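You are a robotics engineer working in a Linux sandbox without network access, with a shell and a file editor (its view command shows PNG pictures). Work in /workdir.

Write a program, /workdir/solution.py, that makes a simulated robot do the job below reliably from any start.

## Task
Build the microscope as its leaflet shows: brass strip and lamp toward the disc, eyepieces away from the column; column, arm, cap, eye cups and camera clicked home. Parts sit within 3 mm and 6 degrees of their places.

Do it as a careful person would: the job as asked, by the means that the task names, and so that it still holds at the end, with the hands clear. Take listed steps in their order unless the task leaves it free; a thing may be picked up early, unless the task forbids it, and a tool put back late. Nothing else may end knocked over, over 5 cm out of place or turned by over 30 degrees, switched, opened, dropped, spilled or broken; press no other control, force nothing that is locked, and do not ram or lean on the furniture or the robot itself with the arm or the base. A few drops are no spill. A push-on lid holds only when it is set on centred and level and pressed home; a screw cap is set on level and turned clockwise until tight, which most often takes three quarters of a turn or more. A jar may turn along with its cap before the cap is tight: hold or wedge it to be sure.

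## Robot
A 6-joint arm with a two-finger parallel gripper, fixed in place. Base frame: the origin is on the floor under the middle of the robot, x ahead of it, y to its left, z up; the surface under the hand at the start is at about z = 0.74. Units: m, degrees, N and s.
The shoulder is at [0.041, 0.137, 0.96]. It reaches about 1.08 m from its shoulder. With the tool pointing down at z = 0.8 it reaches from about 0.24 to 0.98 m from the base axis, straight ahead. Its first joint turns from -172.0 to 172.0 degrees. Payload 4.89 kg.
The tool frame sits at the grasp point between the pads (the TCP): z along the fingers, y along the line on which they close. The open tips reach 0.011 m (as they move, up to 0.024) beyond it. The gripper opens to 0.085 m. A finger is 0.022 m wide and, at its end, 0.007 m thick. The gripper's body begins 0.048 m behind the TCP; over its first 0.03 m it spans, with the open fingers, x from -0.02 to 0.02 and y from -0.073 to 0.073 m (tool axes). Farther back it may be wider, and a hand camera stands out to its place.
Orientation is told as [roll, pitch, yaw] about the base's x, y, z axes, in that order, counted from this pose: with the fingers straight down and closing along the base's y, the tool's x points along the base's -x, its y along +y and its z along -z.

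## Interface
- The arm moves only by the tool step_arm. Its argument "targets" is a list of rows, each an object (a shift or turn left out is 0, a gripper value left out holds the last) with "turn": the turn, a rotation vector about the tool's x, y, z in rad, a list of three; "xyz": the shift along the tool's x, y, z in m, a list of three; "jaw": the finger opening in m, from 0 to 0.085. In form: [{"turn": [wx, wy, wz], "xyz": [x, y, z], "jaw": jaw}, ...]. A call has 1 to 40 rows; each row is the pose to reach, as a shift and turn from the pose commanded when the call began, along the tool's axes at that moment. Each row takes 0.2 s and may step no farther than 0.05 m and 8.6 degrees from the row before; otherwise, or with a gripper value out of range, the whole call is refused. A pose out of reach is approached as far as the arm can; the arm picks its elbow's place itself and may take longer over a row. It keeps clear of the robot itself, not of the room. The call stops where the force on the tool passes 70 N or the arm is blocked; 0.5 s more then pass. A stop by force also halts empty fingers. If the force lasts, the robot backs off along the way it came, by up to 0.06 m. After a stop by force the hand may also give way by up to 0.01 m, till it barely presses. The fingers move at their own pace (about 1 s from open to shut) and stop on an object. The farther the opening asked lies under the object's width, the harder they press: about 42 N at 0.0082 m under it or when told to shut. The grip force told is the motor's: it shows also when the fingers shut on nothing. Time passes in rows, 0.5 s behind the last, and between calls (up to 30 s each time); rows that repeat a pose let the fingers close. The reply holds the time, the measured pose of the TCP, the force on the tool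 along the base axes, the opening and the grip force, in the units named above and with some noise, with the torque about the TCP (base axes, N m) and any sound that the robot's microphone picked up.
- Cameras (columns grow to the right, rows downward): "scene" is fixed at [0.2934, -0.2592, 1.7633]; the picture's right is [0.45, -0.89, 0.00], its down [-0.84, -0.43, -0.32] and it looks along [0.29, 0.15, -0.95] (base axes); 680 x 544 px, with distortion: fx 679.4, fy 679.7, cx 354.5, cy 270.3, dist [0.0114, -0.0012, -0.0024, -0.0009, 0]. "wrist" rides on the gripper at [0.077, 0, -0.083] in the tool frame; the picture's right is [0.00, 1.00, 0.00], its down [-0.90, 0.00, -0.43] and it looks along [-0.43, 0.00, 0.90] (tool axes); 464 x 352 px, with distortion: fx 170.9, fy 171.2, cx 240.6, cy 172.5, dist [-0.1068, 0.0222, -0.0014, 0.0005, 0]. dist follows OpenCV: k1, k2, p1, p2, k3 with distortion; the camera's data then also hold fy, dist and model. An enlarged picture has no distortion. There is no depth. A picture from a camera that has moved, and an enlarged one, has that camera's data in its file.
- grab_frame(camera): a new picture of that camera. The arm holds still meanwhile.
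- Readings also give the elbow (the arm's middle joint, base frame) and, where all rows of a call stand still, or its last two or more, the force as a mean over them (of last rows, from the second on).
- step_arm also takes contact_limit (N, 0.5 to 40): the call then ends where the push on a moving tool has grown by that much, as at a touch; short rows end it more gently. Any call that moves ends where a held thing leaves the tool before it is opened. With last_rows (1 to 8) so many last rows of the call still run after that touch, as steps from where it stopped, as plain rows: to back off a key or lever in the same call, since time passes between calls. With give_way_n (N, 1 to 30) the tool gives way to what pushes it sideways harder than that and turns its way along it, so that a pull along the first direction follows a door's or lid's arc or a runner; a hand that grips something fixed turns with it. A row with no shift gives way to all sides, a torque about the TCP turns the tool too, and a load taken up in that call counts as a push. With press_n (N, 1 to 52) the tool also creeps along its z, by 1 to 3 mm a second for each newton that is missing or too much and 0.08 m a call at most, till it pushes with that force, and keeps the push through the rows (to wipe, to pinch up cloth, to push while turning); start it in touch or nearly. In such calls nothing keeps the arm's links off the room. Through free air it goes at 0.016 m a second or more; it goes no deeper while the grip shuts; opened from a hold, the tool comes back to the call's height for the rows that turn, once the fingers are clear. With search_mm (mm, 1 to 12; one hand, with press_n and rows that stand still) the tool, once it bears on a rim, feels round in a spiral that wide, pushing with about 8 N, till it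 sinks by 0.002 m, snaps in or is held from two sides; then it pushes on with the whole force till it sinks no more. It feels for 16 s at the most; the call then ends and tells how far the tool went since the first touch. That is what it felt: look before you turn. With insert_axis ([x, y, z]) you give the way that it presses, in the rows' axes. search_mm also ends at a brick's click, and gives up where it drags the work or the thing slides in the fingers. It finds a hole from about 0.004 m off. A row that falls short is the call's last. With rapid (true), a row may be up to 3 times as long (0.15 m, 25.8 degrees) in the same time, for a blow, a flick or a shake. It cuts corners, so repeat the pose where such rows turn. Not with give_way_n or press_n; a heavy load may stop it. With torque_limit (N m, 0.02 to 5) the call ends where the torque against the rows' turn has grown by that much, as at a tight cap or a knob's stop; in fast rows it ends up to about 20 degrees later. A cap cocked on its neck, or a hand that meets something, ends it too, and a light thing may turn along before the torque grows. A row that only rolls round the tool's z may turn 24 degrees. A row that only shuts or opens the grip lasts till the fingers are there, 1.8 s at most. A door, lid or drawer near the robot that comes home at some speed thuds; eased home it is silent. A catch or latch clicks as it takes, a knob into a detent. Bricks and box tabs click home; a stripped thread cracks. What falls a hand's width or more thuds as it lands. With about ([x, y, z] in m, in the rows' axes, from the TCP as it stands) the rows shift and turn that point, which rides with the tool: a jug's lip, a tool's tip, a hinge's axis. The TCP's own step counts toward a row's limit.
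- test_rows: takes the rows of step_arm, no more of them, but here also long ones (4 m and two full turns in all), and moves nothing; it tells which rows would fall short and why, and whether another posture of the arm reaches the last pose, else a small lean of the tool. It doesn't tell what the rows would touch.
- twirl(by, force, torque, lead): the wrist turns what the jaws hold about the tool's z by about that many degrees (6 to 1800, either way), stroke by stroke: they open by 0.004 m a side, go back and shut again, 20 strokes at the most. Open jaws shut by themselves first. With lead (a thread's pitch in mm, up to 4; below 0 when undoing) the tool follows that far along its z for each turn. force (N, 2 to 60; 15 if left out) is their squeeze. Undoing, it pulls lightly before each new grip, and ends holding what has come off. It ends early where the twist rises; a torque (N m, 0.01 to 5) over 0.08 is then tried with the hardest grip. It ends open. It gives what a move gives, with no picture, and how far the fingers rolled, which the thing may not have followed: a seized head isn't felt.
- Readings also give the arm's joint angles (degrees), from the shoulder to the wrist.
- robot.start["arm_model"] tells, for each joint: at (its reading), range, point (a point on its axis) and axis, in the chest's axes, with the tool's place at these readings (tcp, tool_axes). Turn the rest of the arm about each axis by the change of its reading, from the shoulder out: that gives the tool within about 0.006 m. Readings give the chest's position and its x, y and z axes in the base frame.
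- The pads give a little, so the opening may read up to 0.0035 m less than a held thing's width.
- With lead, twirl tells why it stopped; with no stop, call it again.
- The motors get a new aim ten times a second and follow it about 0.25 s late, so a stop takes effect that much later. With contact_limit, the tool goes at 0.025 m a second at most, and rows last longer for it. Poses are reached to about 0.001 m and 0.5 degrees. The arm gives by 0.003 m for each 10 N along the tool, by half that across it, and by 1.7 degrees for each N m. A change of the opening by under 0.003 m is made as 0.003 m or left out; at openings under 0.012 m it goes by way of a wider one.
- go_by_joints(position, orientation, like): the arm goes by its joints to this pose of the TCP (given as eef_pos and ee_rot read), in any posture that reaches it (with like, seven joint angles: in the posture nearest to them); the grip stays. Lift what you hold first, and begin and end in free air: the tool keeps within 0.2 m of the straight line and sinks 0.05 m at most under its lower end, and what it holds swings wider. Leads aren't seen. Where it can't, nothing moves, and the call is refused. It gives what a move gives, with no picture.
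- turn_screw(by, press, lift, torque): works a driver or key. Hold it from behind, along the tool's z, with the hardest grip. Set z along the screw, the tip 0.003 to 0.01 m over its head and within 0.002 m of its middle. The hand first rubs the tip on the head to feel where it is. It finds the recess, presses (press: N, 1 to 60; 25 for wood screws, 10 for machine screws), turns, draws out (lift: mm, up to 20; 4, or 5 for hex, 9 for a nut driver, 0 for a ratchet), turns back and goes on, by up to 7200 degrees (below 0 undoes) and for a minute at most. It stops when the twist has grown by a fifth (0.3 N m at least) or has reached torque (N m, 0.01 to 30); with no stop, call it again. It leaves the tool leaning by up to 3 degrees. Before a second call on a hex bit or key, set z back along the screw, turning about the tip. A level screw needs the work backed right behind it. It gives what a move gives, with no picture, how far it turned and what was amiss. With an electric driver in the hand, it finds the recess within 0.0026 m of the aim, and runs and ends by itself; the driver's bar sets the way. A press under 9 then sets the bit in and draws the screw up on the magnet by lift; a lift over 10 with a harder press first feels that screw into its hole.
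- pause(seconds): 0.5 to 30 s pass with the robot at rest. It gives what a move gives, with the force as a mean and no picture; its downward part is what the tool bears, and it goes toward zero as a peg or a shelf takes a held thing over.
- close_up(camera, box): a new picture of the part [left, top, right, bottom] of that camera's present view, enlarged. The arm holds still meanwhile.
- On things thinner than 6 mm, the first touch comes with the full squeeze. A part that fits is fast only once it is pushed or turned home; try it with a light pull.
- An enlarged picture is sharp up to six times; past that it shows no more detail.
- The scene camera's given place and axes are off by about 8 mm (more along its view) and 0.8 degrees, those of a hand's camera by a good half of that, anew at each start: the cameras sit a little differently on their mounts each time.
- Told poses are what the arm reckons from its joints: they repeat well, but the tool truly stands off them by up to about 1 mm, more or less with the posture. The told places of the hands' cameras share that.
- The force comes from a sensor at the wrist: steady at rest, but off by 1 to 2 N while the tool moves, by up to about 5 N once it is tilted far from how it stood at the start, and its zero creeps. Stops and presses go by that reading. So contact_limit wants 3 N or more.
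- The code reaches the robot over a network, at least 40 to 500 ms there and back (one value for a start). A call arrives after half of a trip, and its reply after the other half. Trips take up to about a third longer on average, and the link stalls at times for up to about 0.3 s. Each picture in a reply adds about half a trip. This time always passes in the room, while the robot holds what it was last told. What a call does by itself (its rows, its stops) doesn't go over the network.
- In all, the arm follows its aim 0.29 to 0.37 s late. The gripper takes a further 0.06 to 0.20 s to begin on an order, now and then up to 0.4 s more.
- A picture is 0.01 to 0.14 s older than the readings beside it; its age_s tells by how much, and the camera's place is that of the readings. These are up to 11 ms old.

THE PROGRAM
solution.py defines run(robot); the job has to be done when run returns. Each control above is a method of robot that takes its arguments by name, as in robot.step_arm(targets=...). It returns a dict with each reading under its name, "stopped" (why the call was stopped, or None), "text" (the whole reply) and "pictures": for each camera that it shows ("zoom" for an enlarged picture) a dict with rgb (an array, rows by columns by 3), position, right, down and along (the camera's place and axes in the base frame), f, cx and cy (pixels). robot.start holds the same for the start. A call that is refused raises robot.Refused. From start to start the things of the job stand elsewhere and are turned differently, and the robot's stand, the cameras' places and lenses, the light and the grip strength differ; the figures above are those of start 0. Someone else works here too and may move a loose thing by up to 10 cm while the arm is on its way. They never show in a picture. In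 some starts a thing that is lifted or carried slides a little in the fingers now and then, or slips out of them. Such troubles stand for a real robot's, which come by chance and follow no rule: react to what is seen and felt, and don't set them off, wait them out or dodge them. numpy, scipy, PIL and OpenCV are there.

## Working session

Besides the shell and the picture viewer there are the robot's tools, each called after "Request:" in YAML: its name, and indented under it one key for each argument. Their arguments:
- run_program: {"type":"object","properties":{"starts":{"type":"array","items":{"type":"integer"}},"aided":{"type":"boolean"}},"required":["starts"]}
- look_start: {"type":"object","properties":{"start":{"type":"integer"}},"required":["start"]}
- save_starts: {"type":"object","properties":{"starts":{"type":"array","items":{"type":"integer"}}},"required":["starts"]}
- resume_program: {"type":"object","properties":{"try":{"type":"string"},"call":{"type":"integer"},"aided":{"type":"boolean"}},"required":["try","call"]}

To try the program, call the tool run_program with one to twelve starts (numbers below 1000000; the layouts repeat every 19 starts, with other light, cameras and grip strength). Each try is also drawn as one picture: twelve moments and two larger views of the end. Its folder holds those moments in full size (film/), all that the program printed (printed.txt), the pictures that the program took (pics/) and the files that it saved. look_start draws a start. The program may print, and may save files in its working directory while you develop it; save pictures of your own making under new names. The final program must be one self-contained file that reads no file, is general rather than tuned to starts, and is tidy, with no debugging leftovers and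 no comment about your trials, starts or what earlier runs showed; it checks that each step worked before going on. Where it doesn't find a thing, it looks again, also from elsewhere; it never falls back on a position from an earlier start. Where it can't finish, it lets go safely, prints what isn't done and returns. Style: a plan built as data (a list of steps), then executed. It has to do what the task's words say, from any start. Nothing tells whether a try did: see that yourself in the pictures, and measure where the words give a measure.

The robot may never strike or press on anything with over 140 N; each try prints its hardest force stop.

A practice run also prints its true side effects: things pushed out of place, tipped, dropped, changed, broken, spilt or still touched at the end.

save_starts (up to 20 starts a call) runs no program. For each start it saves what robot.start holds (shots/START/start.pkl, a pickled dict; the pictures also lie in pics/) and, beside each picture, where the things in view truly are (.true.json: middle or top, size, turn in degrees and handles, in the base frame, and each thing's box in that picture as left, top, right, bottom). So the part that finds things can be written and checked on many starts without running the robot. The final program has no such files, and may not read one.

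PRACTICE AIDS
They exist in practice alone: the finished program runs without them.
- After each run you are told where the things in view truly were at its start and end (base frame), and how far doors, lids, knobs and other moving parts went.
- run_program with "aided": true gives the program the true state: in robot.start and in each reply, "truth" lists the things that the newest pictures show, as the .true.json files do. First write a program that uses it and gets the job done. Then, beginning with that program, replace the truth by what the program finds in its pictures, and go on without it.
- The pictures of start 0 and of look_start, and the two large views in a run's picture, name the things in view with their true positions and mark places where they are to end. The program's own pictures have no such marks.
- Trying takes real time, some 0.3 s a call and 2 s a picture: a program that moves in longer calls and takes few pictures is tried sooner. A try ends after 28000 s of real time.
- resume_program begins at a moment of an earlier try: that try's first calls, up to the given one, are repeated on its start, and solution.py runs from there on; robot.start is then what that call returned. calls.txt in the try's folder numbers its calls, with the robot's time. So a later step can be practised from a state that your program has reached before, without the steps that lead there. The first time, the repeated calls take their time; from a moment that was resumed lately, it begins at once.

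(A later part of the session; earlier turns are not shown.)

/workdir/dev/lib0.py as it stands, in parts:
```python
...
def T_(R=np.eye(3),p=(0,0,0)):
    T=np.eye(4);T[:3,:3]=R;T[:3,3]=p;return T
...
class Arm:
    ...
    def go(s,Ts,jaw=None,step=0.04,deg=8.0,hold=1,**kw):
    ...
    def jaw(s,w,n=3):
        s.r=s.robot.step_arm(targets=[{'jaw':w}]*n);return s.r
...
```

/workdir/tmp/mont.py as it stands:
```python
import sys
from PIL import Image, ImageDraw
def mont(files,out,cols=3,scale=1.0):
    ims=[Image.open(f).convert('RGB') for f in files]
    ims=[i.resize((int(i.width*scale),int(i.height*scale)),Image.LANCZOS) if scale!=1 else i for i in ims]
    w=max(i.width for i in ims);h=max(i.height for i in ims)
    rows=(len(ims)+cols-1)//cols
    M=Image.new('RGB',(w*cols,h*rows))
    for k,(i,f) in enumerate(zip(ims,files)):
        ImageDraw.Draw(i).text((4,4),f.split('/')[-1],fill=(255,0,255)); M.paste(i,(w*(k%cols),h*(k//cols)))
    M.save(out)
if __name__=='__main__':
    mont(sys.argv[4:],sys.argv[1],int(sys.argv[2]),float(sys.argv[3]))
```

View /workdir/tmp/a.png

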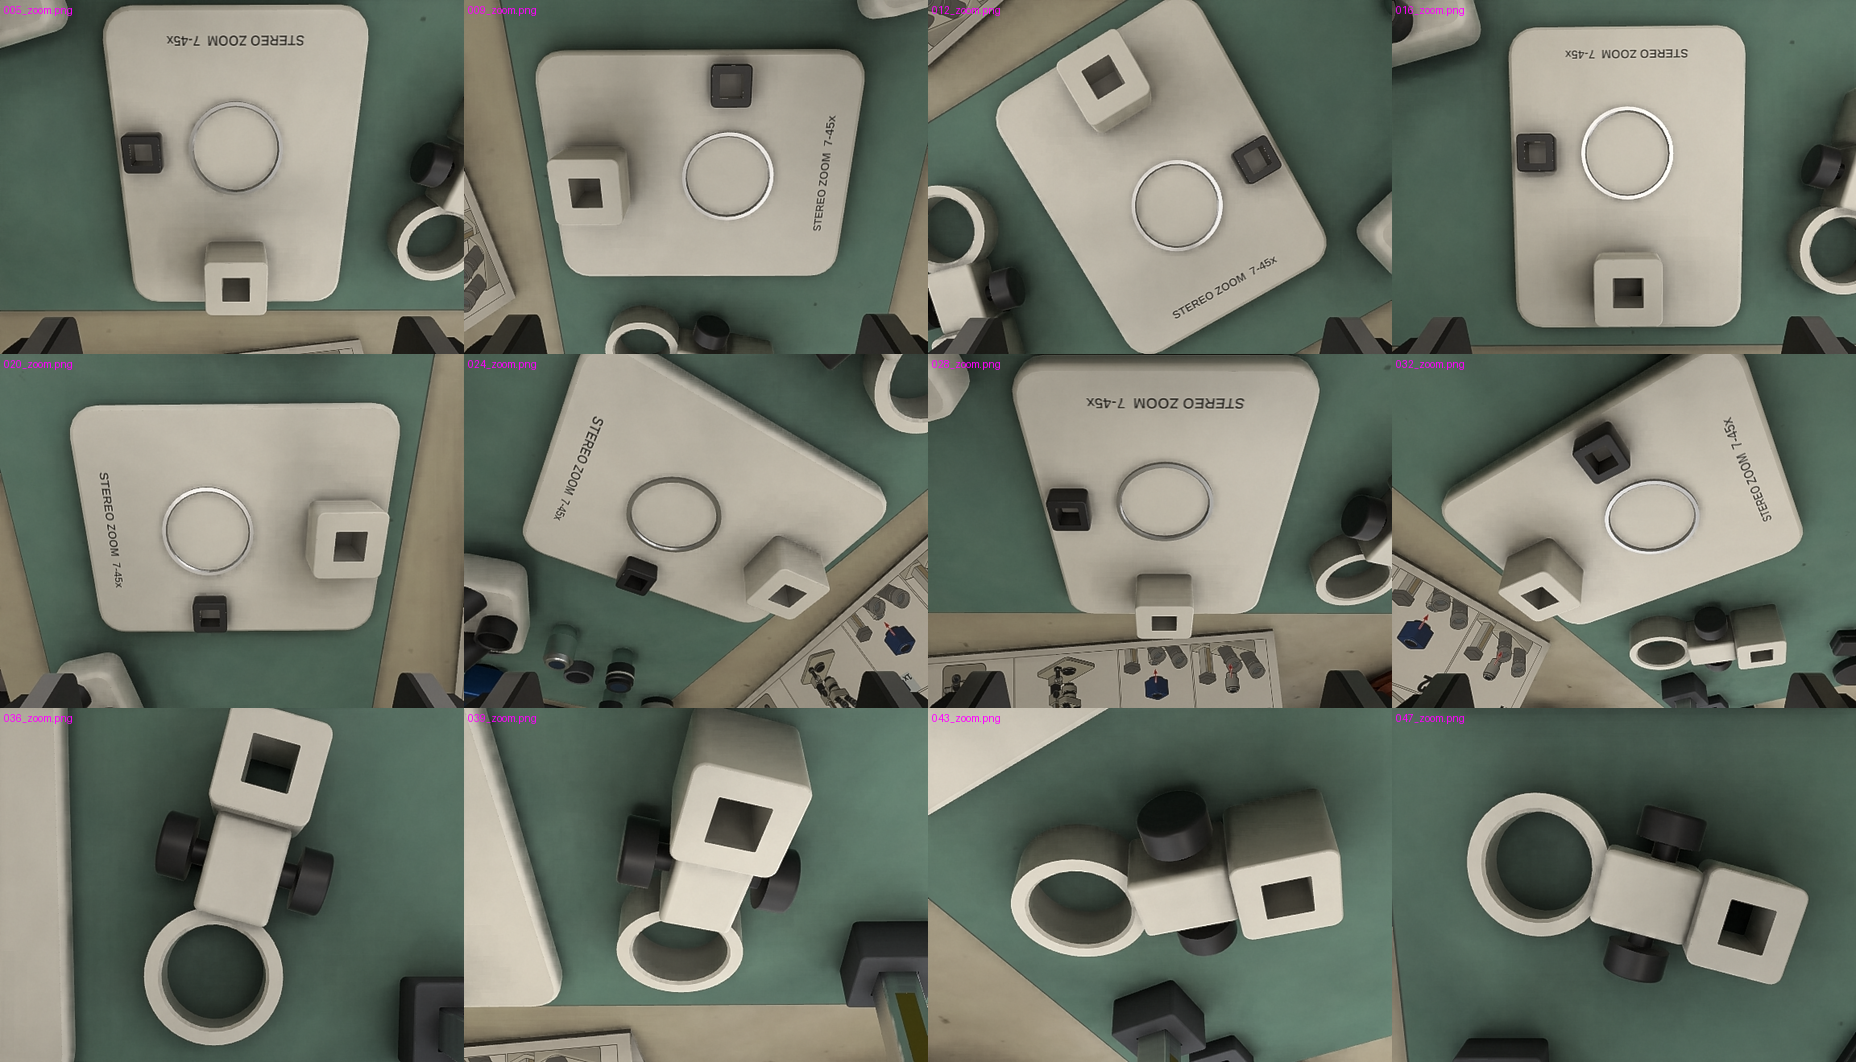

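View /workdir/tmp/b.png

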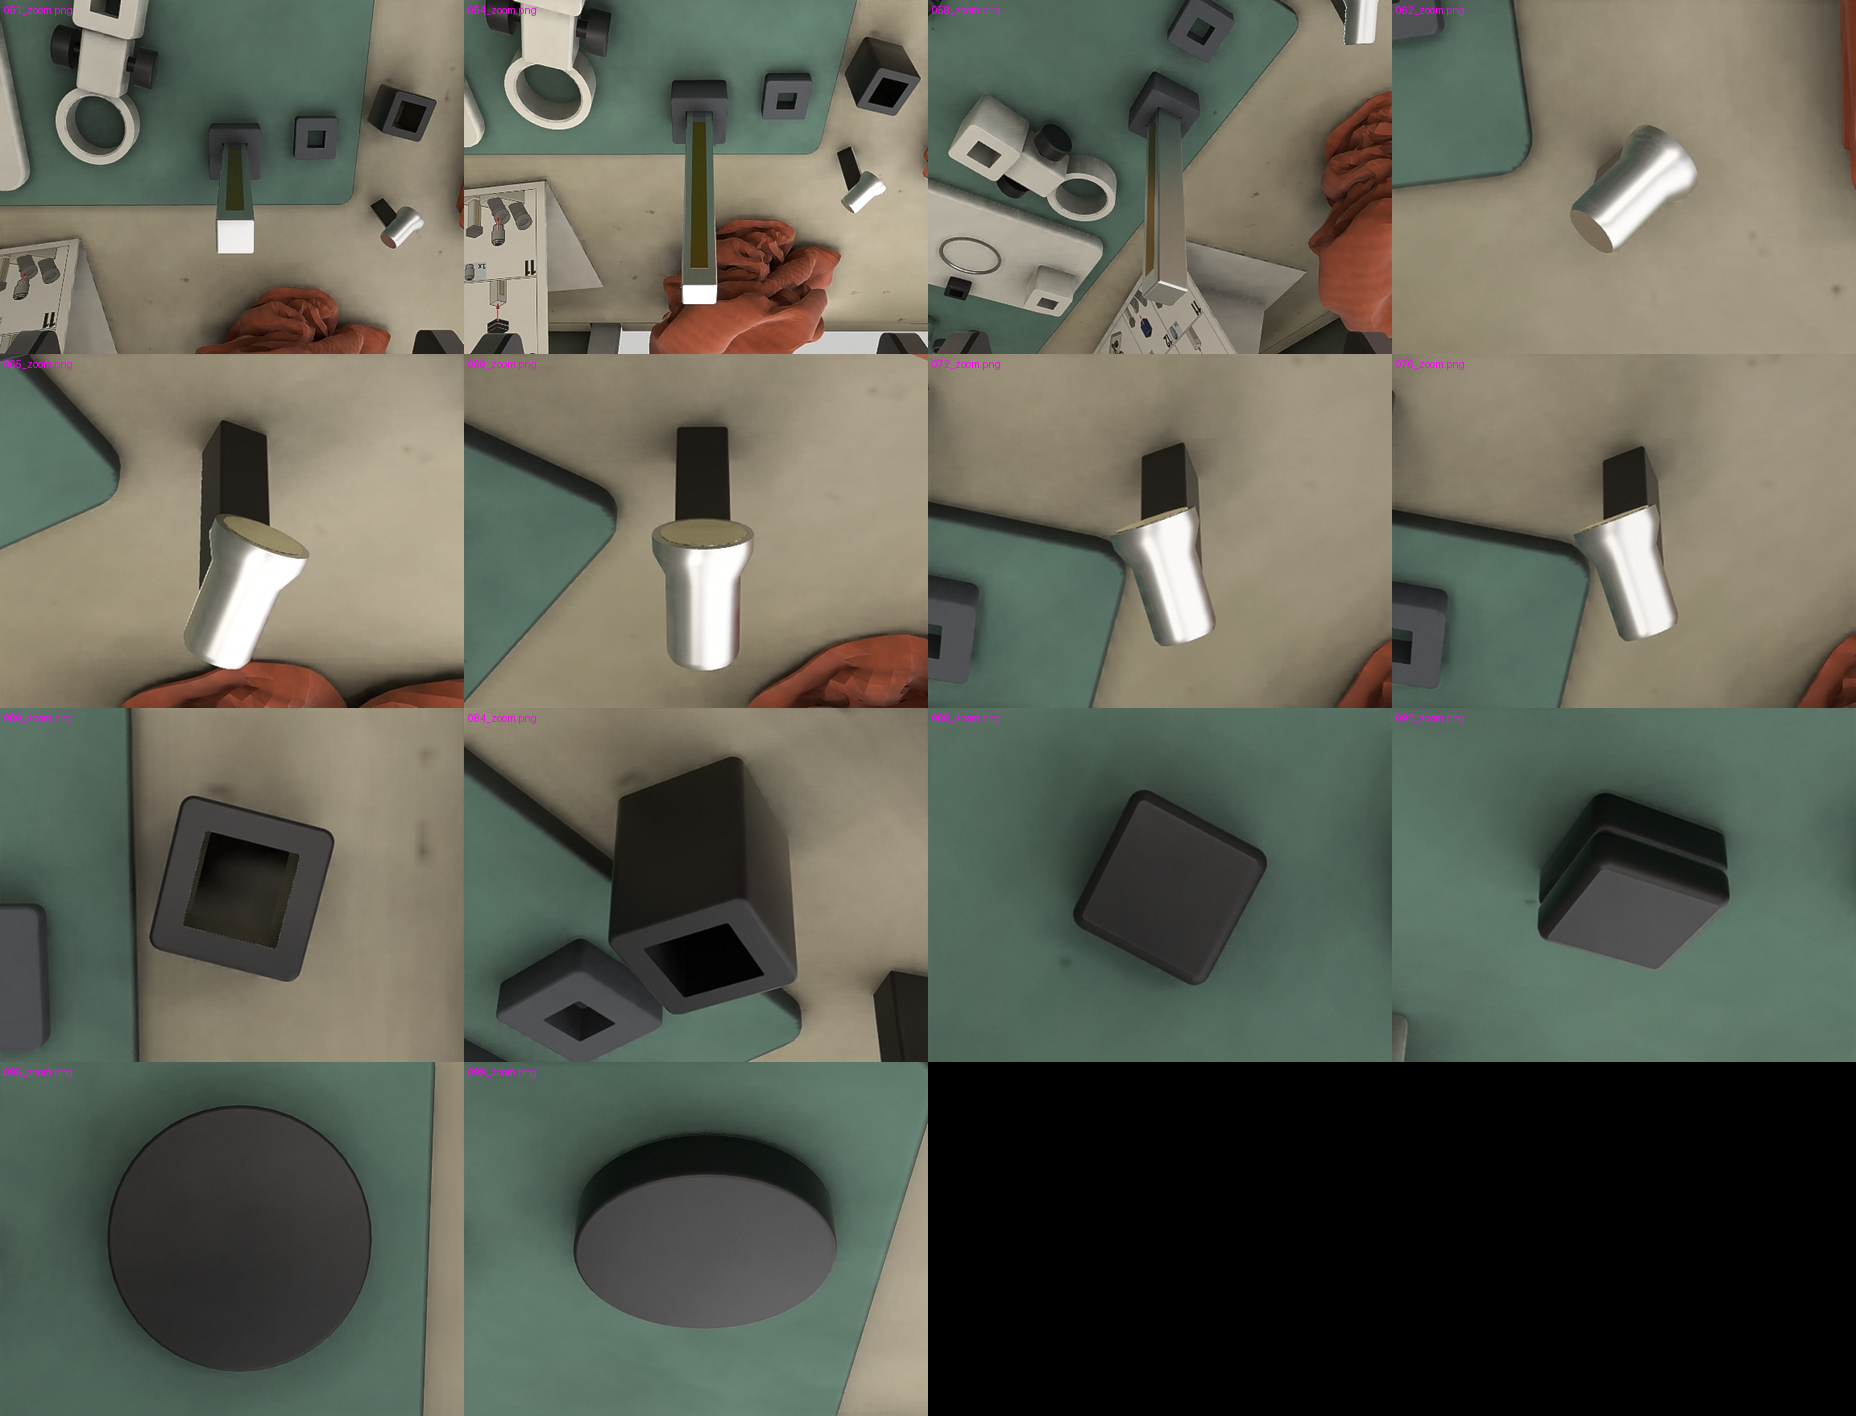

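View /workdir/tmp/c.png

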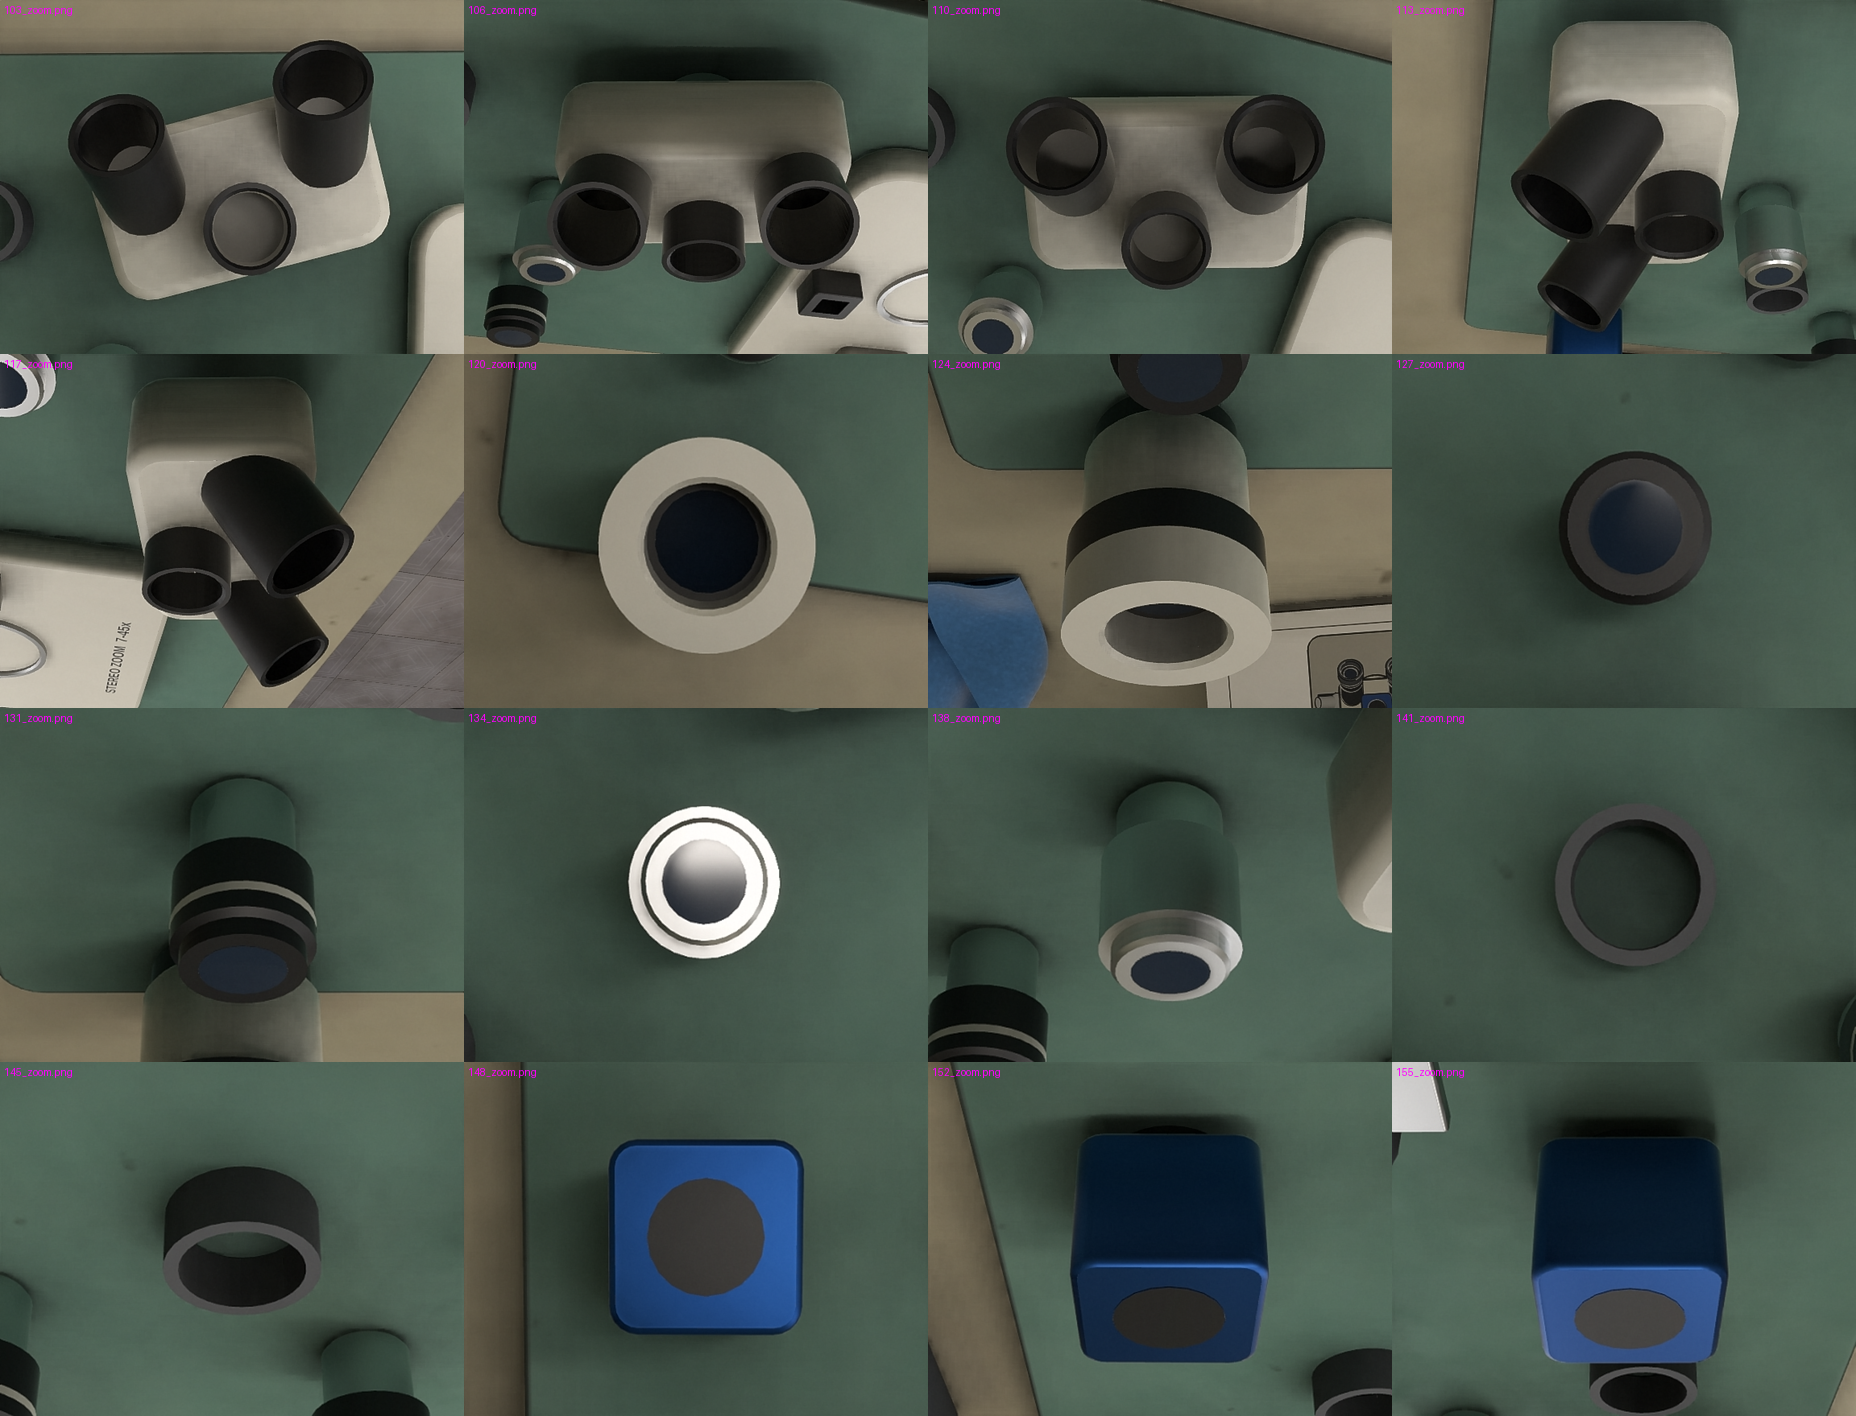

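```bash
cd /workdir && cat dev/lib0.py > solution.py; cat >> solution.py <<'EOF'
def run(robot):
    a=Arm(robot)
    sc=robot.start['pictures']['scene']
    def scene(p,size,tag):
        d=np.array(p)-sc['position'];z=d@sc['along'];u=sc['cx']+sc['f']*(d@sc['right'])/z;v=sc['cy']+sc['f']*(d@sc['down'])/z
        h=sc['f']*size/z/2;w=h*1.25
        r=robot.close_up(camera='scene',box=[int(max(0,u-w)),int(max(0,v-h)),int(min(680,u+w)),int(min(544,v+h))])
        a.log.append((tag,a.T,r['pictures']['zoom'],a.r['width'],a.r['joint angles']))
    # tool across the scene camera's line of sight
    p=np.array([0.55,0.15,1.02])
    v=p-sc['position'];v/=np.linalg.norm(v)
    z=np.array([0,0,-1.])-v*(-v[2]);z/=np.linalg.norm(z)
    for name,x in (('x_to_cam',-v),('y_to_cam',np.cross(v,z)),('x_away',v)):
        R=np.c_[x,np.cross(z,x),z]
        a.go(T_(R,p),hold=2);a.go(T_(R,p))
        print(name,a.r['joint angles'],a.r['eef_pos'])
        for w in (0.085,0.05,0.02):
            a.jaw(w,6)
            scene(p-z*0.075,0.24,name)
            if name=='x_to_cam':
                r=robot.close_up(camera='wrist',box=[125,150,355,325]);a.log.append(('fing',a.T,r['pictures']['zoom'],a.r['width'],a.r['joint angles']))
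        scene(p-z*0.2,0.5,name)
    pickle.dump(a.log,open('log.pkl','wb'))
EOF
```

```text
(no output)
```

Request:
run_program:
  starts: [2]

```text
start 2: the program ran to its end; ended at 50 s after 30 calls; force stops 0; side effects: none; picture: runs/005_start2/film.png
truly, at the start (base frame, m): microscope foot middle [0.556, 0.02, 0.773], turned -90.0 degrees; black stage disc middle [0.461, 0.355, 0.753], turned -90.0 degrees; spot lamp middle [0.7, 0.399, 0.775], turned -23.0 degrees; black spacer sleeve middle [0.547, 0.435, 0.762], turned -11.0 degrees; zoom body middle [0.68, -0.187, 0.783], turned 64.0 degrees; binocular head middle [0.438, -0.144, 0.788], turned -10.0 degrees; eyepiece middle [0.602, -0.197, 0.769], turned 136.0 degrees; eyepiece middle [0.614, -0.327, 0.769], turned -68.0 degrees; silver camera adapter middle [0.456, -0.24, 0.768], turned -90.0 degrees; square column middle [0.631, 0.29, 0.843], turned -90.0 degrees; focus arm middle [0.473, 0.197, 0.769], turned 99.0 degrees; column cap middle [0.441, 0.281, 0.756], turned 139.0 degrees; grey eye cup middle [0.576, -0.271, 0.755], turned 109.0 degrees; grey eye cup middle [0.551, -0.32, 0.755], turned 90.0 degrees; blue camera middle [0.456, -0.315, 0.768], turned -90.0 degrees; green work board middle [0.536, 0.02, 0.757], turned -90.0 degrees
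truly, at the end (base frame, m): microscope foot middle [0.556, 0.02, 0.773], turned -90.0 degrees; black stage disc middle [0.461, 0.355, 0.753], turned -90.0 degrees; spot lamp middle [0.7, 0.399, 0.775], turned -23.0 degrees; black spacer sleeve middle [0.547, 0.435, 0.762], turned -11.0 degrees; zoom body middle [0.68, -0.187, 0.783], turned 64.0 degrees; binocular head middle [0.438, -0.144, 0.788], turned -10.0 degrees; eyepiece middle [0.602, -0.197, 0.769], turned 136.0 degrees; eyepiece middle [0.614, -0.327, 0.769], turned -68.0 degrees; silver camera adapter middle [0.456, -0.24, 0.768], turned -90.0 degrees; square column middle [0.631, 0.29, 0.843], turned -90.0 degrees; focus arm middle [0.473, 0.197, 0.769], turned 99.0 degrees; column cap middle [0.441, 0.281, 0.756], turned 139.0 degrees; grey eye cup middle [0.576, -0.271, 0.755], turned 109.0 degrees; grey eye cup middle [0.551, -0.32, 0.755], turned 90.0 degrees; blue camera middle [0.456, -0.315, 0.768], turned -90.0 degrees; green work board middle [0.536, 0.02, 0.757], turned -90.0 degrees
x_to_cam [-7.5, 14.8, 0.0, 90.3, 76.7, 71.1, 30.5] [0.5501, 0.1497, 1.02]
y_to_cam [-7.5, 14.7, 0.0, 90.4, 76.7, 71.0, 120.5] [0.5495, 0.1502, 1.0198]
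x_away [-7.8, 15.0, 0.0, 90.0, 76.1, 71.1, 175.1] [0.5497, 0.148, 1.0201]
```

```bash
cd /workdir; f=($(ls runs/005_start2/pics/*zoom*.png)); echo ${#f[@]}; python3 tmp/mont.py tmp/a.png 3 0.9 ${f[0]} ${f[2]} ${f[4]} ${f[7]} ${f[10]} ${f[11]} ${f[1]} ${f[3]} ${f[5]}
```

```text
15
```

View /workdir/tmp/a.png

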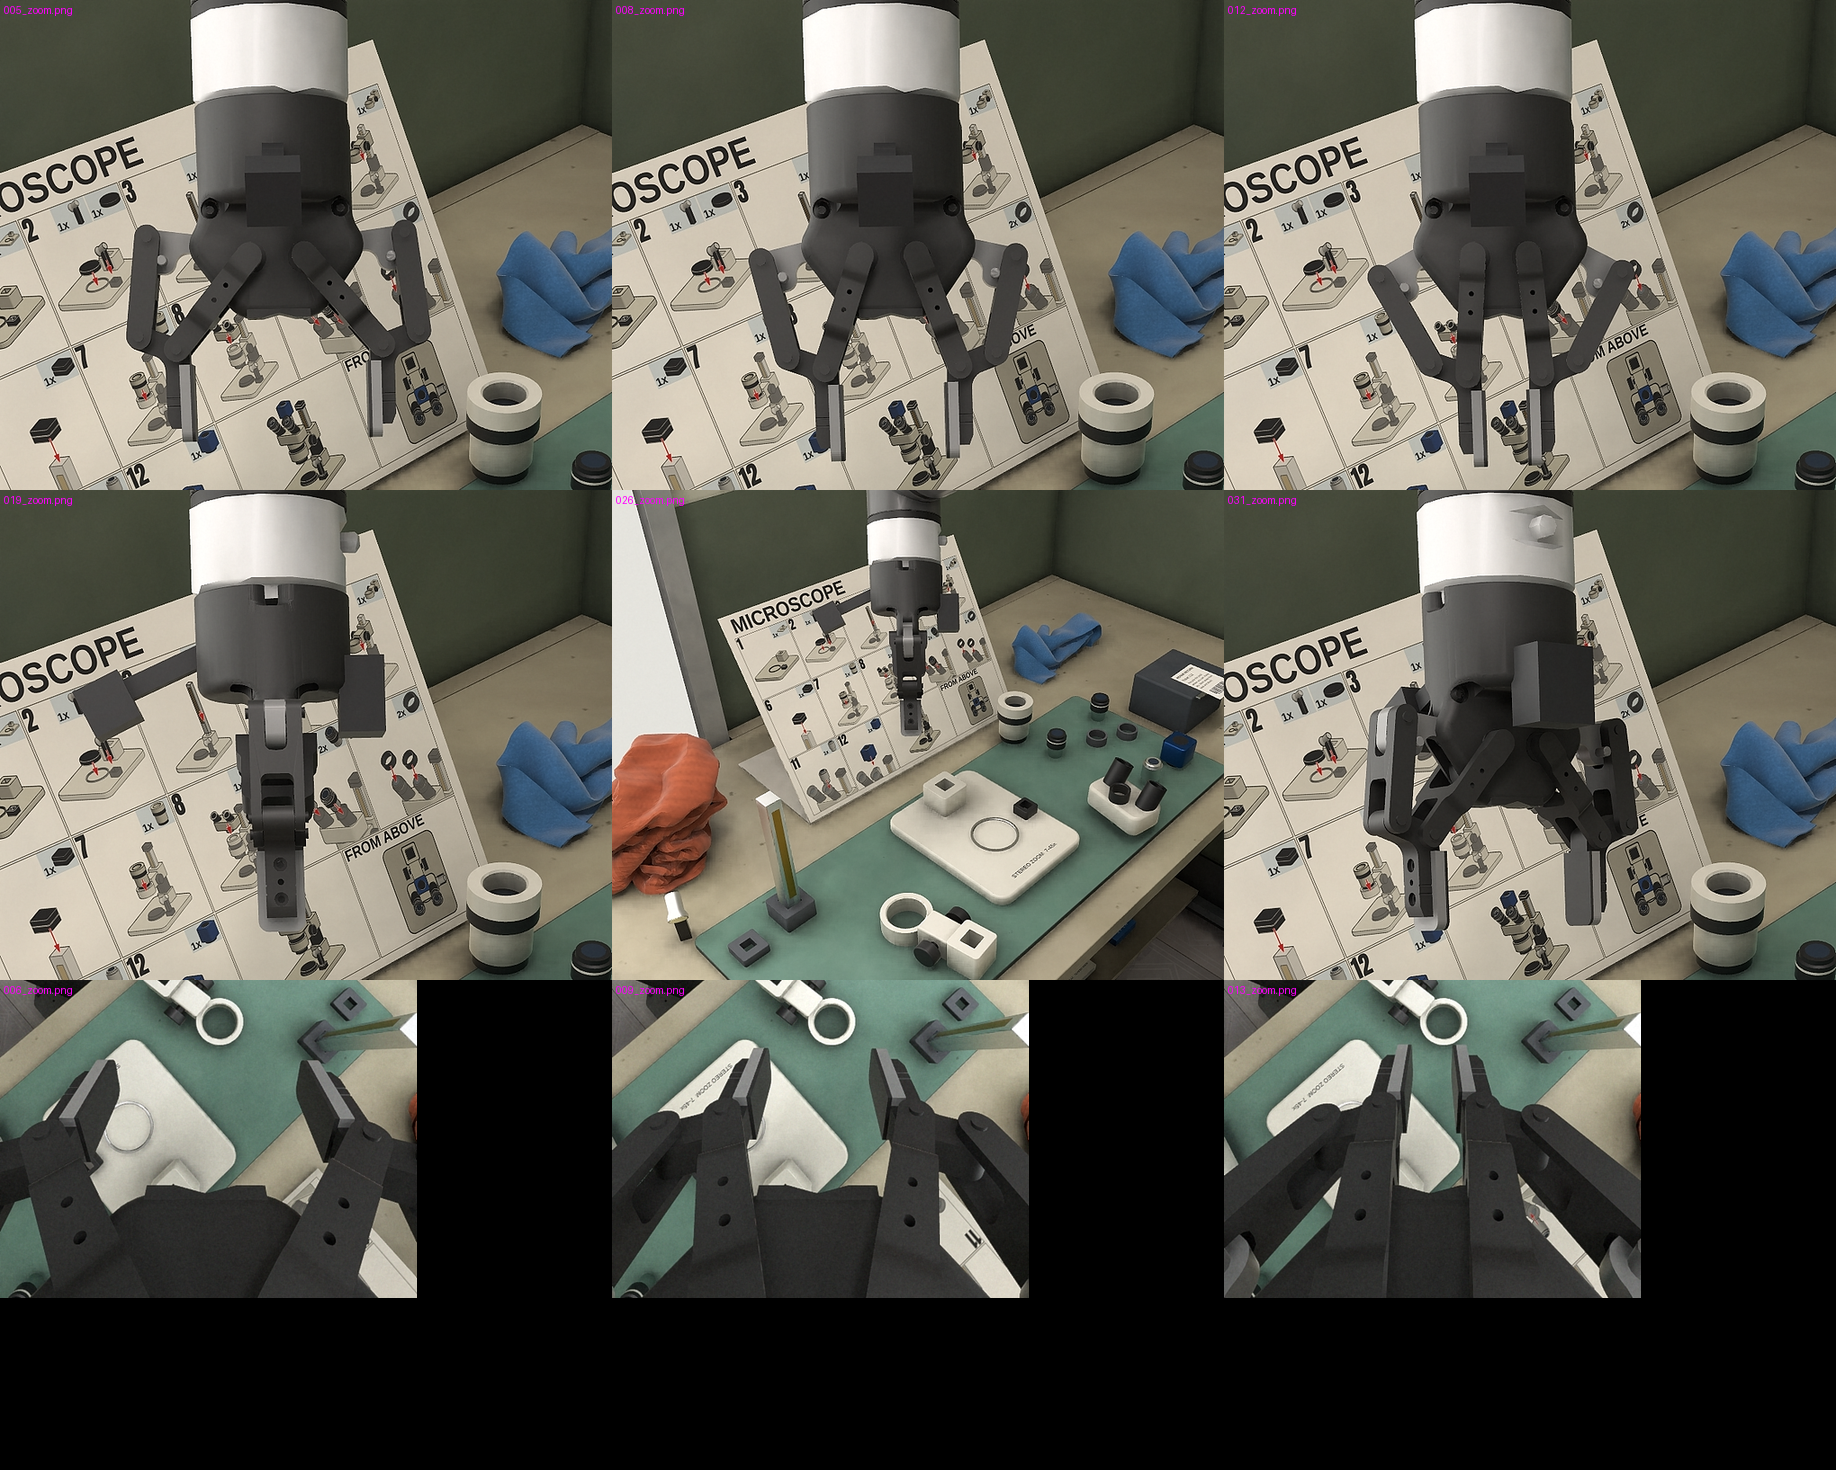

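```bash
mkdir -p /workdir/src && cd /workdir && cat > src/10_geometry.py <<'EOF'
import itertools
from dataclasses import dataclass, field

import cv2
import numpy as np
from scipy.spatial.transform import Rotation

MM = 0.001
X, Y, Z = np.eye(3)


# ---------------------------------------------------------------------------
# Poses (4 x 4 matrices)
# ---------------------------------------------------------------------------

def pose(position=(0, 0, 0), rotation=None):
    out = np.eye(4)
    out[:3, 3] = position
    if rotation is not None:
        out[:3, :3] = rotation
    return out


def shift(x=0.0, y=0.0, z=0.0):
    return pose((x, y, z))


def rotation_of(vector):
    return cv2.Rodrigues(np.asarray(vector, float))[0]


def vector_of(rotation):
    return Rotation.from_matrix(rotation[:3, :3]).as_rotvec()


def turn(axis, degrees):
    return pose(rotation=rotation_of(np.radians(degrees) * np.asarray(axis, float)))


def inverse(p):
    return pose(-p[:3, :3].T @ p[:3, 3], p[:3, :3].T)


def apply(p, points):
    return np.asarray(points) @ p[:3, :3].T + p[:3, 3]


def moved(p, offset):
    """The pose, shifted along the base axes."""
    return pose(offset) @ p


def nudged(p, step):
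    """The pose after a small shift and turn (six numbers) in its own axes."""
    return p @ pose(step[:3], rotation_of(step[3:]))


def twist(p):
    return np.r_[p[:3, 3], vector_of(p)]


def unit(v):
    v = np.asarray(v, float)
    return v / np.maximum(np.linalg.norm(v, axis=-1, keepdims=True), 1e-12)


def angle_between(a, b):
    return np.degrees(np.arccos(np.clip(unit(a) @ unit(b), -1, 1)))


def swing(a, b):
    """The shortest rotation that takes direction a to direction b."""
    axis = np.cross(a, b)
    if np.linalg.norm(axis) < 1e-9:
        axis = np.cross(a, X if abs(a[0]) < 0.9 else Y)
    return rotation_of(unit(axis) * np.radians(angle_between(a, b)))


def heading(p):
    return np.degrees(np.arctan2(p[1, 0], p[0, 0]))


# ---------------------------------------------------------------------------
# Shapes
# ---------------------------------------------------------------------------

WHITE, DARK, BLUE, METAL, GLASS, BRASS, GREEN = range(7)


@dataclass
class Loft:
    """A solid through cross-sections (half x, half y, corner radius, z, tone of the next band), in mm."""
    rings: list
    place: np.ndarray = field(default_factory=pose)
    is_round: bool = False


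def lathe(*profile, place=None):
    """A solid of revolution from (radius, z, tone) points."""
    return Loft([(r, r, r, z, tone) for r, z, tone in profile], pose() if place is None else place, True)


def block(half_x, half_y, corner, low, high, tone, bevel=0.0, hole=None, place=None):
    """A rounded block; `hole` is (half width, z of its floor) of a square hole from the top."""
    inner = (half_x - bevel, half_y - bevel, max(corner - bevel, 0.0))
    through = hole is not None and hole[1] <= low
    rings = [(hole[0], hole[0], 0, low) if through else (0, 0, 0, low), (*inner, low)]
    if bevel:
        rings += [(half_x, half_y, corner, low + bevel), (half_x, half_y, corner, high - bevel)]
    rings.append((*inner, high))
    if hole is None:
        rings.append((0, 0, 0, high))
    else:
        rings += [(hole[0], hole[0], 0, high), (hole[0], hole[0], 0, hole[1])]
    return Loft([(*ring, tone) for ring in rings], pose() if place is None else place)


class Shape:
    """A mesh of lofts that tells which of its edges and faces an eye sees."""

    def __init__(self, *lofts):
        self.lofts = lofts
        self.points = np.zeros((0, 3))
        self.quads, self.edges, self.sides = (np.zeros((0, n), int) for n in (4, 2, 2))
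        self.normals, self.tones, self.creases = np.zeros((0, 3)), np.zeros(0, int), np.zeros(0, bool)
        for loft in lofts:
            self._add(loft)
        corners = self.points[self.quads]
        self.centres = corners.mean(1)
        self.areas = np.linalg.norm(np.cross(corners[:, 2] - corners[:, 0], corners[:, 3] - corners[:, 1]), axis=1) / 2
        self.middle = (self.points.min(0) + self.points.max(0)) / 2
        self.radius = np.linalg.norm(self.points - self.middle, axis=1).max()

    def _add(self, loft):
        rings = np.array(loft.rings, float)
        if loft.is_round:
            angles, quadrant = np.arange(32) * np.pi / 16, np.zeros((32, 2))
        else:
            angles = (np.arange(4)[:, None] + np.linspace(0, 1, 5)).ravel() * np.pi / 2
            quadrant = np.repeat([[1, 1], [-1, 1], [-1, -1], [1, -1]], 5, axis=0)
        rays = np.c_[np.cos(angles), np.sin(angles)]
        outward = unit(rays + np.roll(rays, -1, 0))
        flat = (rings[:, None, :2] - rings[:, None, 2:3]) * quadrant + rings[:, None, 2:3] * rays
        count, n = len(rings), len(angles)
        points = np.dstack([flat, np.repeat(rings[:, 3:4], n, 1)]) * MM
        widening = (np.diff(flat, axis=0) * outward).sum(2)
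        normals = unit(np.dstack([np.diff(rings[:, 3])[:, None, None] * outward, -widening]))
        vertex = len(self.points) + np.arange(count * n).reshape(count, n)
        face = len(self.quads) + np.arange((count - 1) * n).reshape(count - 1, n)
        ahead, tones = np.roll(vertex, -1, 1), rings[:-1, 4].astype(int)
        edges = [np.dstack([vertex[:-1], vertex[1:]]).reshape(-1, 2)]
        sides = [np.dstack([np.roll(face, 1, 1), face]).reshape(-1, 2)]
        sharp = (np.maximum(rings[:-1, 2], rings[1:, 2]) < 1) & (np.diff(rings[:, 3]) != 0)
        creases = [(sharp[:, None] & (np.arange(n) % 5 == 2) & (not loft.is_round)).ravel()]
        closed = np.allclose(rings[0, :4], rings[-1, :4])
        for k in range(0 if closed else 1, count - 1):
            edges.append(np.c_[vertex[k], ahead[k]])
            sides.append(np.c_[face[k - 1], face[k]])
            creases.append(((normals[k - 1] * normals[k]).sum(1) < 0.85) | (tones[k - 1] != tones[k]))
        self.points = np.r_[self.points, apply(loft.place, points.reshape(-1, 3))]
        self.quads = np.r_[self.quads, np.dstack([vertex[:-1], ahead[:-1], ahead[1:], vertex[1:]]).reshape(-1, 4)]
        self.normals = np.r_[self.normals, normals.reshape(-1, 3) @ loft.place[:3, :3].T]
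        self.tones = np.r_[self.tones, np.repeat(tones, n)]
        self.edges = np.concatenate([self.edges, *edges])
        self.sides = np.concatenate([self.sides, *sides])
        self.creases = np.concatenate([self.creases, *creases])

    def facing(self, eye):
        return ((eye - self.centres) * self.normals).sum(1)

    def hides(self, eye, points):
        """Which of the points lie behind this shape as seen from the eye (all in its frame)."""
        hidden = np.zeros(len(points), bool)
        rays, centre = unit(points - eye), self.middle - eye
        near = np.linalg.norm(centre - (rays @ centre)[:, None] * rays, axis=1) < self.radius
        height = self.facing(eye)
        front = (height > 1e-6) & (self.areas > 1e-9)
        if near.any() and front.any():
            corners = self.points[self.quads[front]] - eye
            walls = unit(np.cross(np.roll(corners, -1, 1), corners)).astype(np.float32)
            inside = (points[near] - eye) @ self.normals[front].T + height[front] < -0.15 * MM
            for k in range(4):
                inside &= rays[near].astype(np.float32) @ walls[:, k].T > -1e-6
            hidden[near] = inside.any(1)
        return hidden

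    def outline(self, eye, count):
        """Up to `count` evenly spread visible edge points, as (edge numbers, points, directions)."""
        front = (self.facing(eye) > 0)[self.sides]
        live = np.flatnonzero((front[:, 0] != front[:, 1]) | (self.creases & front.any(1)))
        start, end = self.points[self.edges[live, 0]], self.points[self.edges[live, 1]]
        lengths = np.linalg.norm(unit(end - eye) - unit(start - eye), axis=1)
        total = np.cumsum(lengths)
        marks = (np.arange(count) + 0.5) * total[-1] / count
        k = np.searchsorted(total, marks)
        points = end[k] + (start[k] - end[k]) * ((total[k] - marks) / lengths[k])[:, None]
        seen = ~self.hides(eye, points)
        return live[k][seen], points[seen], unit(end[k] - start[k])[seen]

    def patches(self, eye, count):
        """Up to `count` evenly spread visible surface points, as (face numbers, points)."""
        return self._spread(self.areas * np.maximum(self.facing(eye), 0), count, eye)

    def surface(self, count):
        return self._spread(self.areas, count, None)[1]

    def _spread(self, weights, count, eye):
        total = np.cumsum(weights)
        k = np.searchsorted(total, (np.arange(count) + 0.5) * total[-1] / count)
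        u, v = (0.1 + 0.8 * (np.arange(count)[:, None] * step % 1) for step in (0.7549, 0.5698))
        a, b, c, d = self.points[self.quads[k]].transpose(1, 0, 2)
        points = (a * (1 - u) + b * u) * (1 - v) + (d * (1 - u) + c * u) * v
        seen = np.ones(count, bool) if eye is None else ~self.hides(eye, points)
        return k[seen], points[seen]
EOF
cat > dev/fitdims.py <<'EOF'
"""parametric model fitting (development only)"""
import pickle,sys
exec(open('/workdir/src/10_geometry.py').read())
from PIL import Image
class V:
    def __init__(s,p,tool=None):
        s.rgb=p['rgb'];s.img=cv2.GaussianBlur(np.sqrt(p['rgb'].astype(np.float32)+4)*16,(0,0),0.7)
        R=np.c_[p['right'],p['down'],p['along']];u,_,vt=np.linalg.svd(R)
        s.told=pose(p['position'],u@vt);s.f=p['f'];s.c=np.array([p['cx'],p['cy']]);s.tool=tool
    def cam(s,C): return nudged(s.told,C[:6])
    def proj(s,C,P):
        Q=apply(inverse(s.cam(C)),P);return s.c+s.f*(1+C[6])*Q[:,:2]/Q[:,2:]
def peaks(v,uv,n,R):
    t=np.arange(-R-1,R+1.01,0.5);tan=n[:,::-1]*[1,-1]
    pr=0
    for s in(-2,-1,0,1,2):
        g=(uv+s*tan)[:,None]+t[None,:,None]*n[:,None]
        pr=pr+cv2.remap(v.img,g.astype(np.float32),None,cv2.INTER_LINEAR,borderMode=cv2.BORDER_REPLICATE)/5
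    g=np.linalg.norm(pr[:,2:]-pr[:,:-2],axis=2)/1.73;t=t[1:-1]
    a,b,c=g[:,:-2],g[:,1:-1],g[:,2:]
    pk=(b>=a)&(b>c);off=0.25*(a-c)/np.minimum(a-2*b+c,-1e-6)
    w=pk*b**2/(b**2+4.0**2)
    return t[1:-1]+np.clip(off,-.25,.25),w
def fit(build,par,free,T,views,C,fitC=False,dof=(0,1,5),sched=(12,8,5,3,2,1.5,1.2,1.2),N=900,extra=None):
    par=dict(par);C=C.copy()
    for sig in sched:
        S=build(par);Sd=[]
        for k in free:
            q=dict(par);q[k]+=0.02;Sd.append(build(q))
        Js=[];Ds=[];Ws=[]
        for v in views:
            eye=apply(inverse(T),v.cam(C)[:3,3]);e,P,D=S.outline(eye,N)
            Pw=apply(T,P);uv=v.proj(C,Pw)
            ok=(uv>4).all(1)&(uv<np.array(v.rgb.shape[1::-1])-4).all(1)&(Pw[:,2]>0.7395)
            e,P,D,Pw,uv=e[ok],P[ok],D[ok],Pw[ok],uv[ok]
            tan=unit(v.proj(C,apply(T,P+D*1e-4))-uv);n=tan[:,::-1]*[1,-1]
            cols=[]
            a,b=S.points[S.edges[e,0]],S.points[S.edges[e,1]];fr=(np.linalg.norm(P-a,axis=1)/np.linalg.norm(b-a,axis=1))[:,None]
            for S2 in Sd:
                P2=S2.points[S.edges[e,0]]*(1-fr)+S2.points[S.edges[e,1]]*fr
                cols.append(((v.proj(C,apply(T,P2))-uv)*n).sum(1)/0.02)
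            for k in dof:
                d=np.zeros(6);d[k]=1e-5;cols.append(((v.proj(C,apply(nudged(T,d),P))-uv)*n).sum(1)/1e-2)
            if fitC:
                for k in range(fitC):
                    d=np.zeros(7);d[k]=1e-5;cols.append(((v.proj(C+d,Pw)-uv)*n).sum(1)/1e-2)
            t,w=peaks(v,uv,n,int(2.5*sig+2));Js.append(np.array(cols).T);Ds.append(t);Ws.append(w)
        J,t,w=np.concatenate(Js),np.concatenate(Ds),np.concatenate(Ws);x=np.zeros(J.shape[1])
        lam=np.r_[np.full(len(free),sig*2.0),np.full(J.shape[1]-len(free),0.05)]
        for it in range(6):
            k=w*np.exp(-0.5*((t-(J@x)[:,None])/sig)**2);s=k.sum(1);tg=(k*t).sum(1)/(s+1e-9);W=s/(s+0.15)
            H=J.T@(J*W[:,None])+np.diag(lam);x=np.linalg.solve(H,J.T@(W*tg))
        for i,k in enumerate(free):par[k]+=x[i]
        d=np.zeros(6);d[list(dof)]=x[len(free):len(free)+len(dof)]*1e-3;T=nudged(T,d)
        if fitC:C[:fitC]+=x[-fitC:]*1e-3
    sd=np.sqrt(np.diag(np.linalg.inv(H)))
    print('rms',np.sqrt((W*(tg-J@x)**2).sum()/W.sum()).round(2),'supp',W.mean().round(2),' '.join(f'{k}={par[k]:.2f}'+('?' if sd[i]>0.15 else '') for i,k in enumerate(free)),'| pos',(T[:3,3]*1000).round(1),round(heading(T),2),'tilt',angle_between(T[:3,2],Z).round(2))
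    return par,T,C
def draw(S,T,views,C,out,cols=4,sc=1):
    ims=[]
    for v in views:
        im=cv2.resize((255*(v.rgb/255.)**0.7).astype(np.uint8),None,fx=sc,fy=sc,interpolation=cv2.INTER_CUBIC)
        e,P,D=S.outline(apply(inverse(T),v.cam(C)[:3,3]),700)
        for u in (v.proj(C,apply(T,P))+.5)*sc-.5:
            x,y=np.round(u).astype(int)
            if 0<=y<im.shape[0] and 0<=x<im.shape[1]: im[y,x]=(255,0,0)
        ims.append(im)
    return ims
def save(ims,out,cols=4):
    h=max(i.shape[0] for i in ims);w=max(i.shape[1] for i in ims);M=np.zeros((h*((len(ims)+cols-1)//cols),w*cols,3),np.uint8)
    for k,i in enumerate(ims):M[h*(k//cols):h*(k//cols)+i.shape[0],w*(k%cols):w*(k%cols)+i.shape[1]]=i
    Image.fromarray(M).save(out)
log=pickle.load(open('/workdir/runs/004_start11/log.pkl','rb'))
def views_of(tag): return [V(p,T) for t,T,p,tr in log if t==tag]
def at(x=0,y=0,z=0): return shift(x*MM,y*MM,z*MM)
EOF
cat > tmp/f1.py <<'EOF'
exec(open('/workdir/dev/fitdims.py').read())
def foot(p):
    return Shape(block(p['hx'],p['hy'],p['cr'],0,p['h'],WHITE,p['bv']),
      block(p['sh'],p['sh'],p['sr'],p['h']-2,p['st'],WHITE,p['sb'],(p['hole'],p['h']),at(0,p['sy'])),
      lathe((p['ri'],p['h'],METAL),(p['ro'],p['h'],METAL),(p['ro'],p['rt'],METAL),(p['ri'],p['rt'],METAL),(p['ri'],p['h'],METAL),place=at(0,p['ry'])),
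      block(p['lh'],p['lh'],p['lr'],p['h']-1,p['lt'],DARK,p['lb'],(p['lo'],p['h']),at(p['lx'],p['ly'])))
par=dict(hx=85,hy=110,cr=20,h=14,bv=3,sh=22,sr=5,st=50,sb=1.5,hole=10.7,sy=80,ri=30,ro=33,rt=17,ry=-14,lh=13,lr=3,lt=28,lb=1,lo=7,lx=67,ly=-14)
T=pose((0.656,-0.03,0.748))@turn(Z,-90)
vs=views_of('foot');C=np.zeros(7)
free=[k for k in par if k not in('hx','hy','st')]
par,T,C=fit(foot,par,free,T,vs,C,fitC=6,dof=(0,1,2,5),sched=(10,8,6,5,4,3,2,1.5,1.2,1,1))
print(C*1000)
par,T,C=fit(foot,par,free+['hx','hy','st'],T,vs,C,fitC=6,dof=(0,1,5),sched=(1.2,1,1))
print(C*1000)
pickle.dump(C,open('/workdir/tmp/C11.pkl','wb'))
save(draw(foot(par),T,[vs[i] for i in(0,2,5,6)],C,None,sc=2),'/workdir/tmp/a.png',2)
EOF
time python3 tmp/f1.py
```

```text
rms 0.35 supp 0.85 cr=19.76 h=14.56 bv=0.02 sh=22.88 sr=5.02? sb=0.04 hole=10.20 sy=75.43 ri=30.49 ro=30.36 rt=15.02 ry=-19.94 lh=12.69 lr=2.56? lt=30.37 lb=0.06 lo=12.41 lx=64.28 ly=-19.93 | pos [656.4 -30.  747.5] -89.92 tilt 0.0
[-8.62283791e-01 -3.84584240e-03  5.29470586e+00  9.20358447e-01
 -6.20690405e-01  1.34816492e+00  0.00000000e+00]
rms 0.35 supp 0.85 cr=20.37 h=14.14 bv=0.03 sh=23.65 sr=5.16? sb=0.02 hole=10.54 sy=78.00? ri=31.50 ro=31.38 rt=14.64 ry=-20.61 lh=13.12 lr=2.67? lt=30.45 lb=0.05 lo=12.84 lx=66.44? ly=-20.61 hx=87.83? hy=113.70? st=50.66 | pos [656.4 -29.9 747.5] -89.93 tilt 0.0
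[-0.85156     1.1784604  -4.4756012   0.65414411 -0.77106285  1.43258841
  0.        ]
real	0m3.421s
user	0m4.970s
sys	0m0.284s
```

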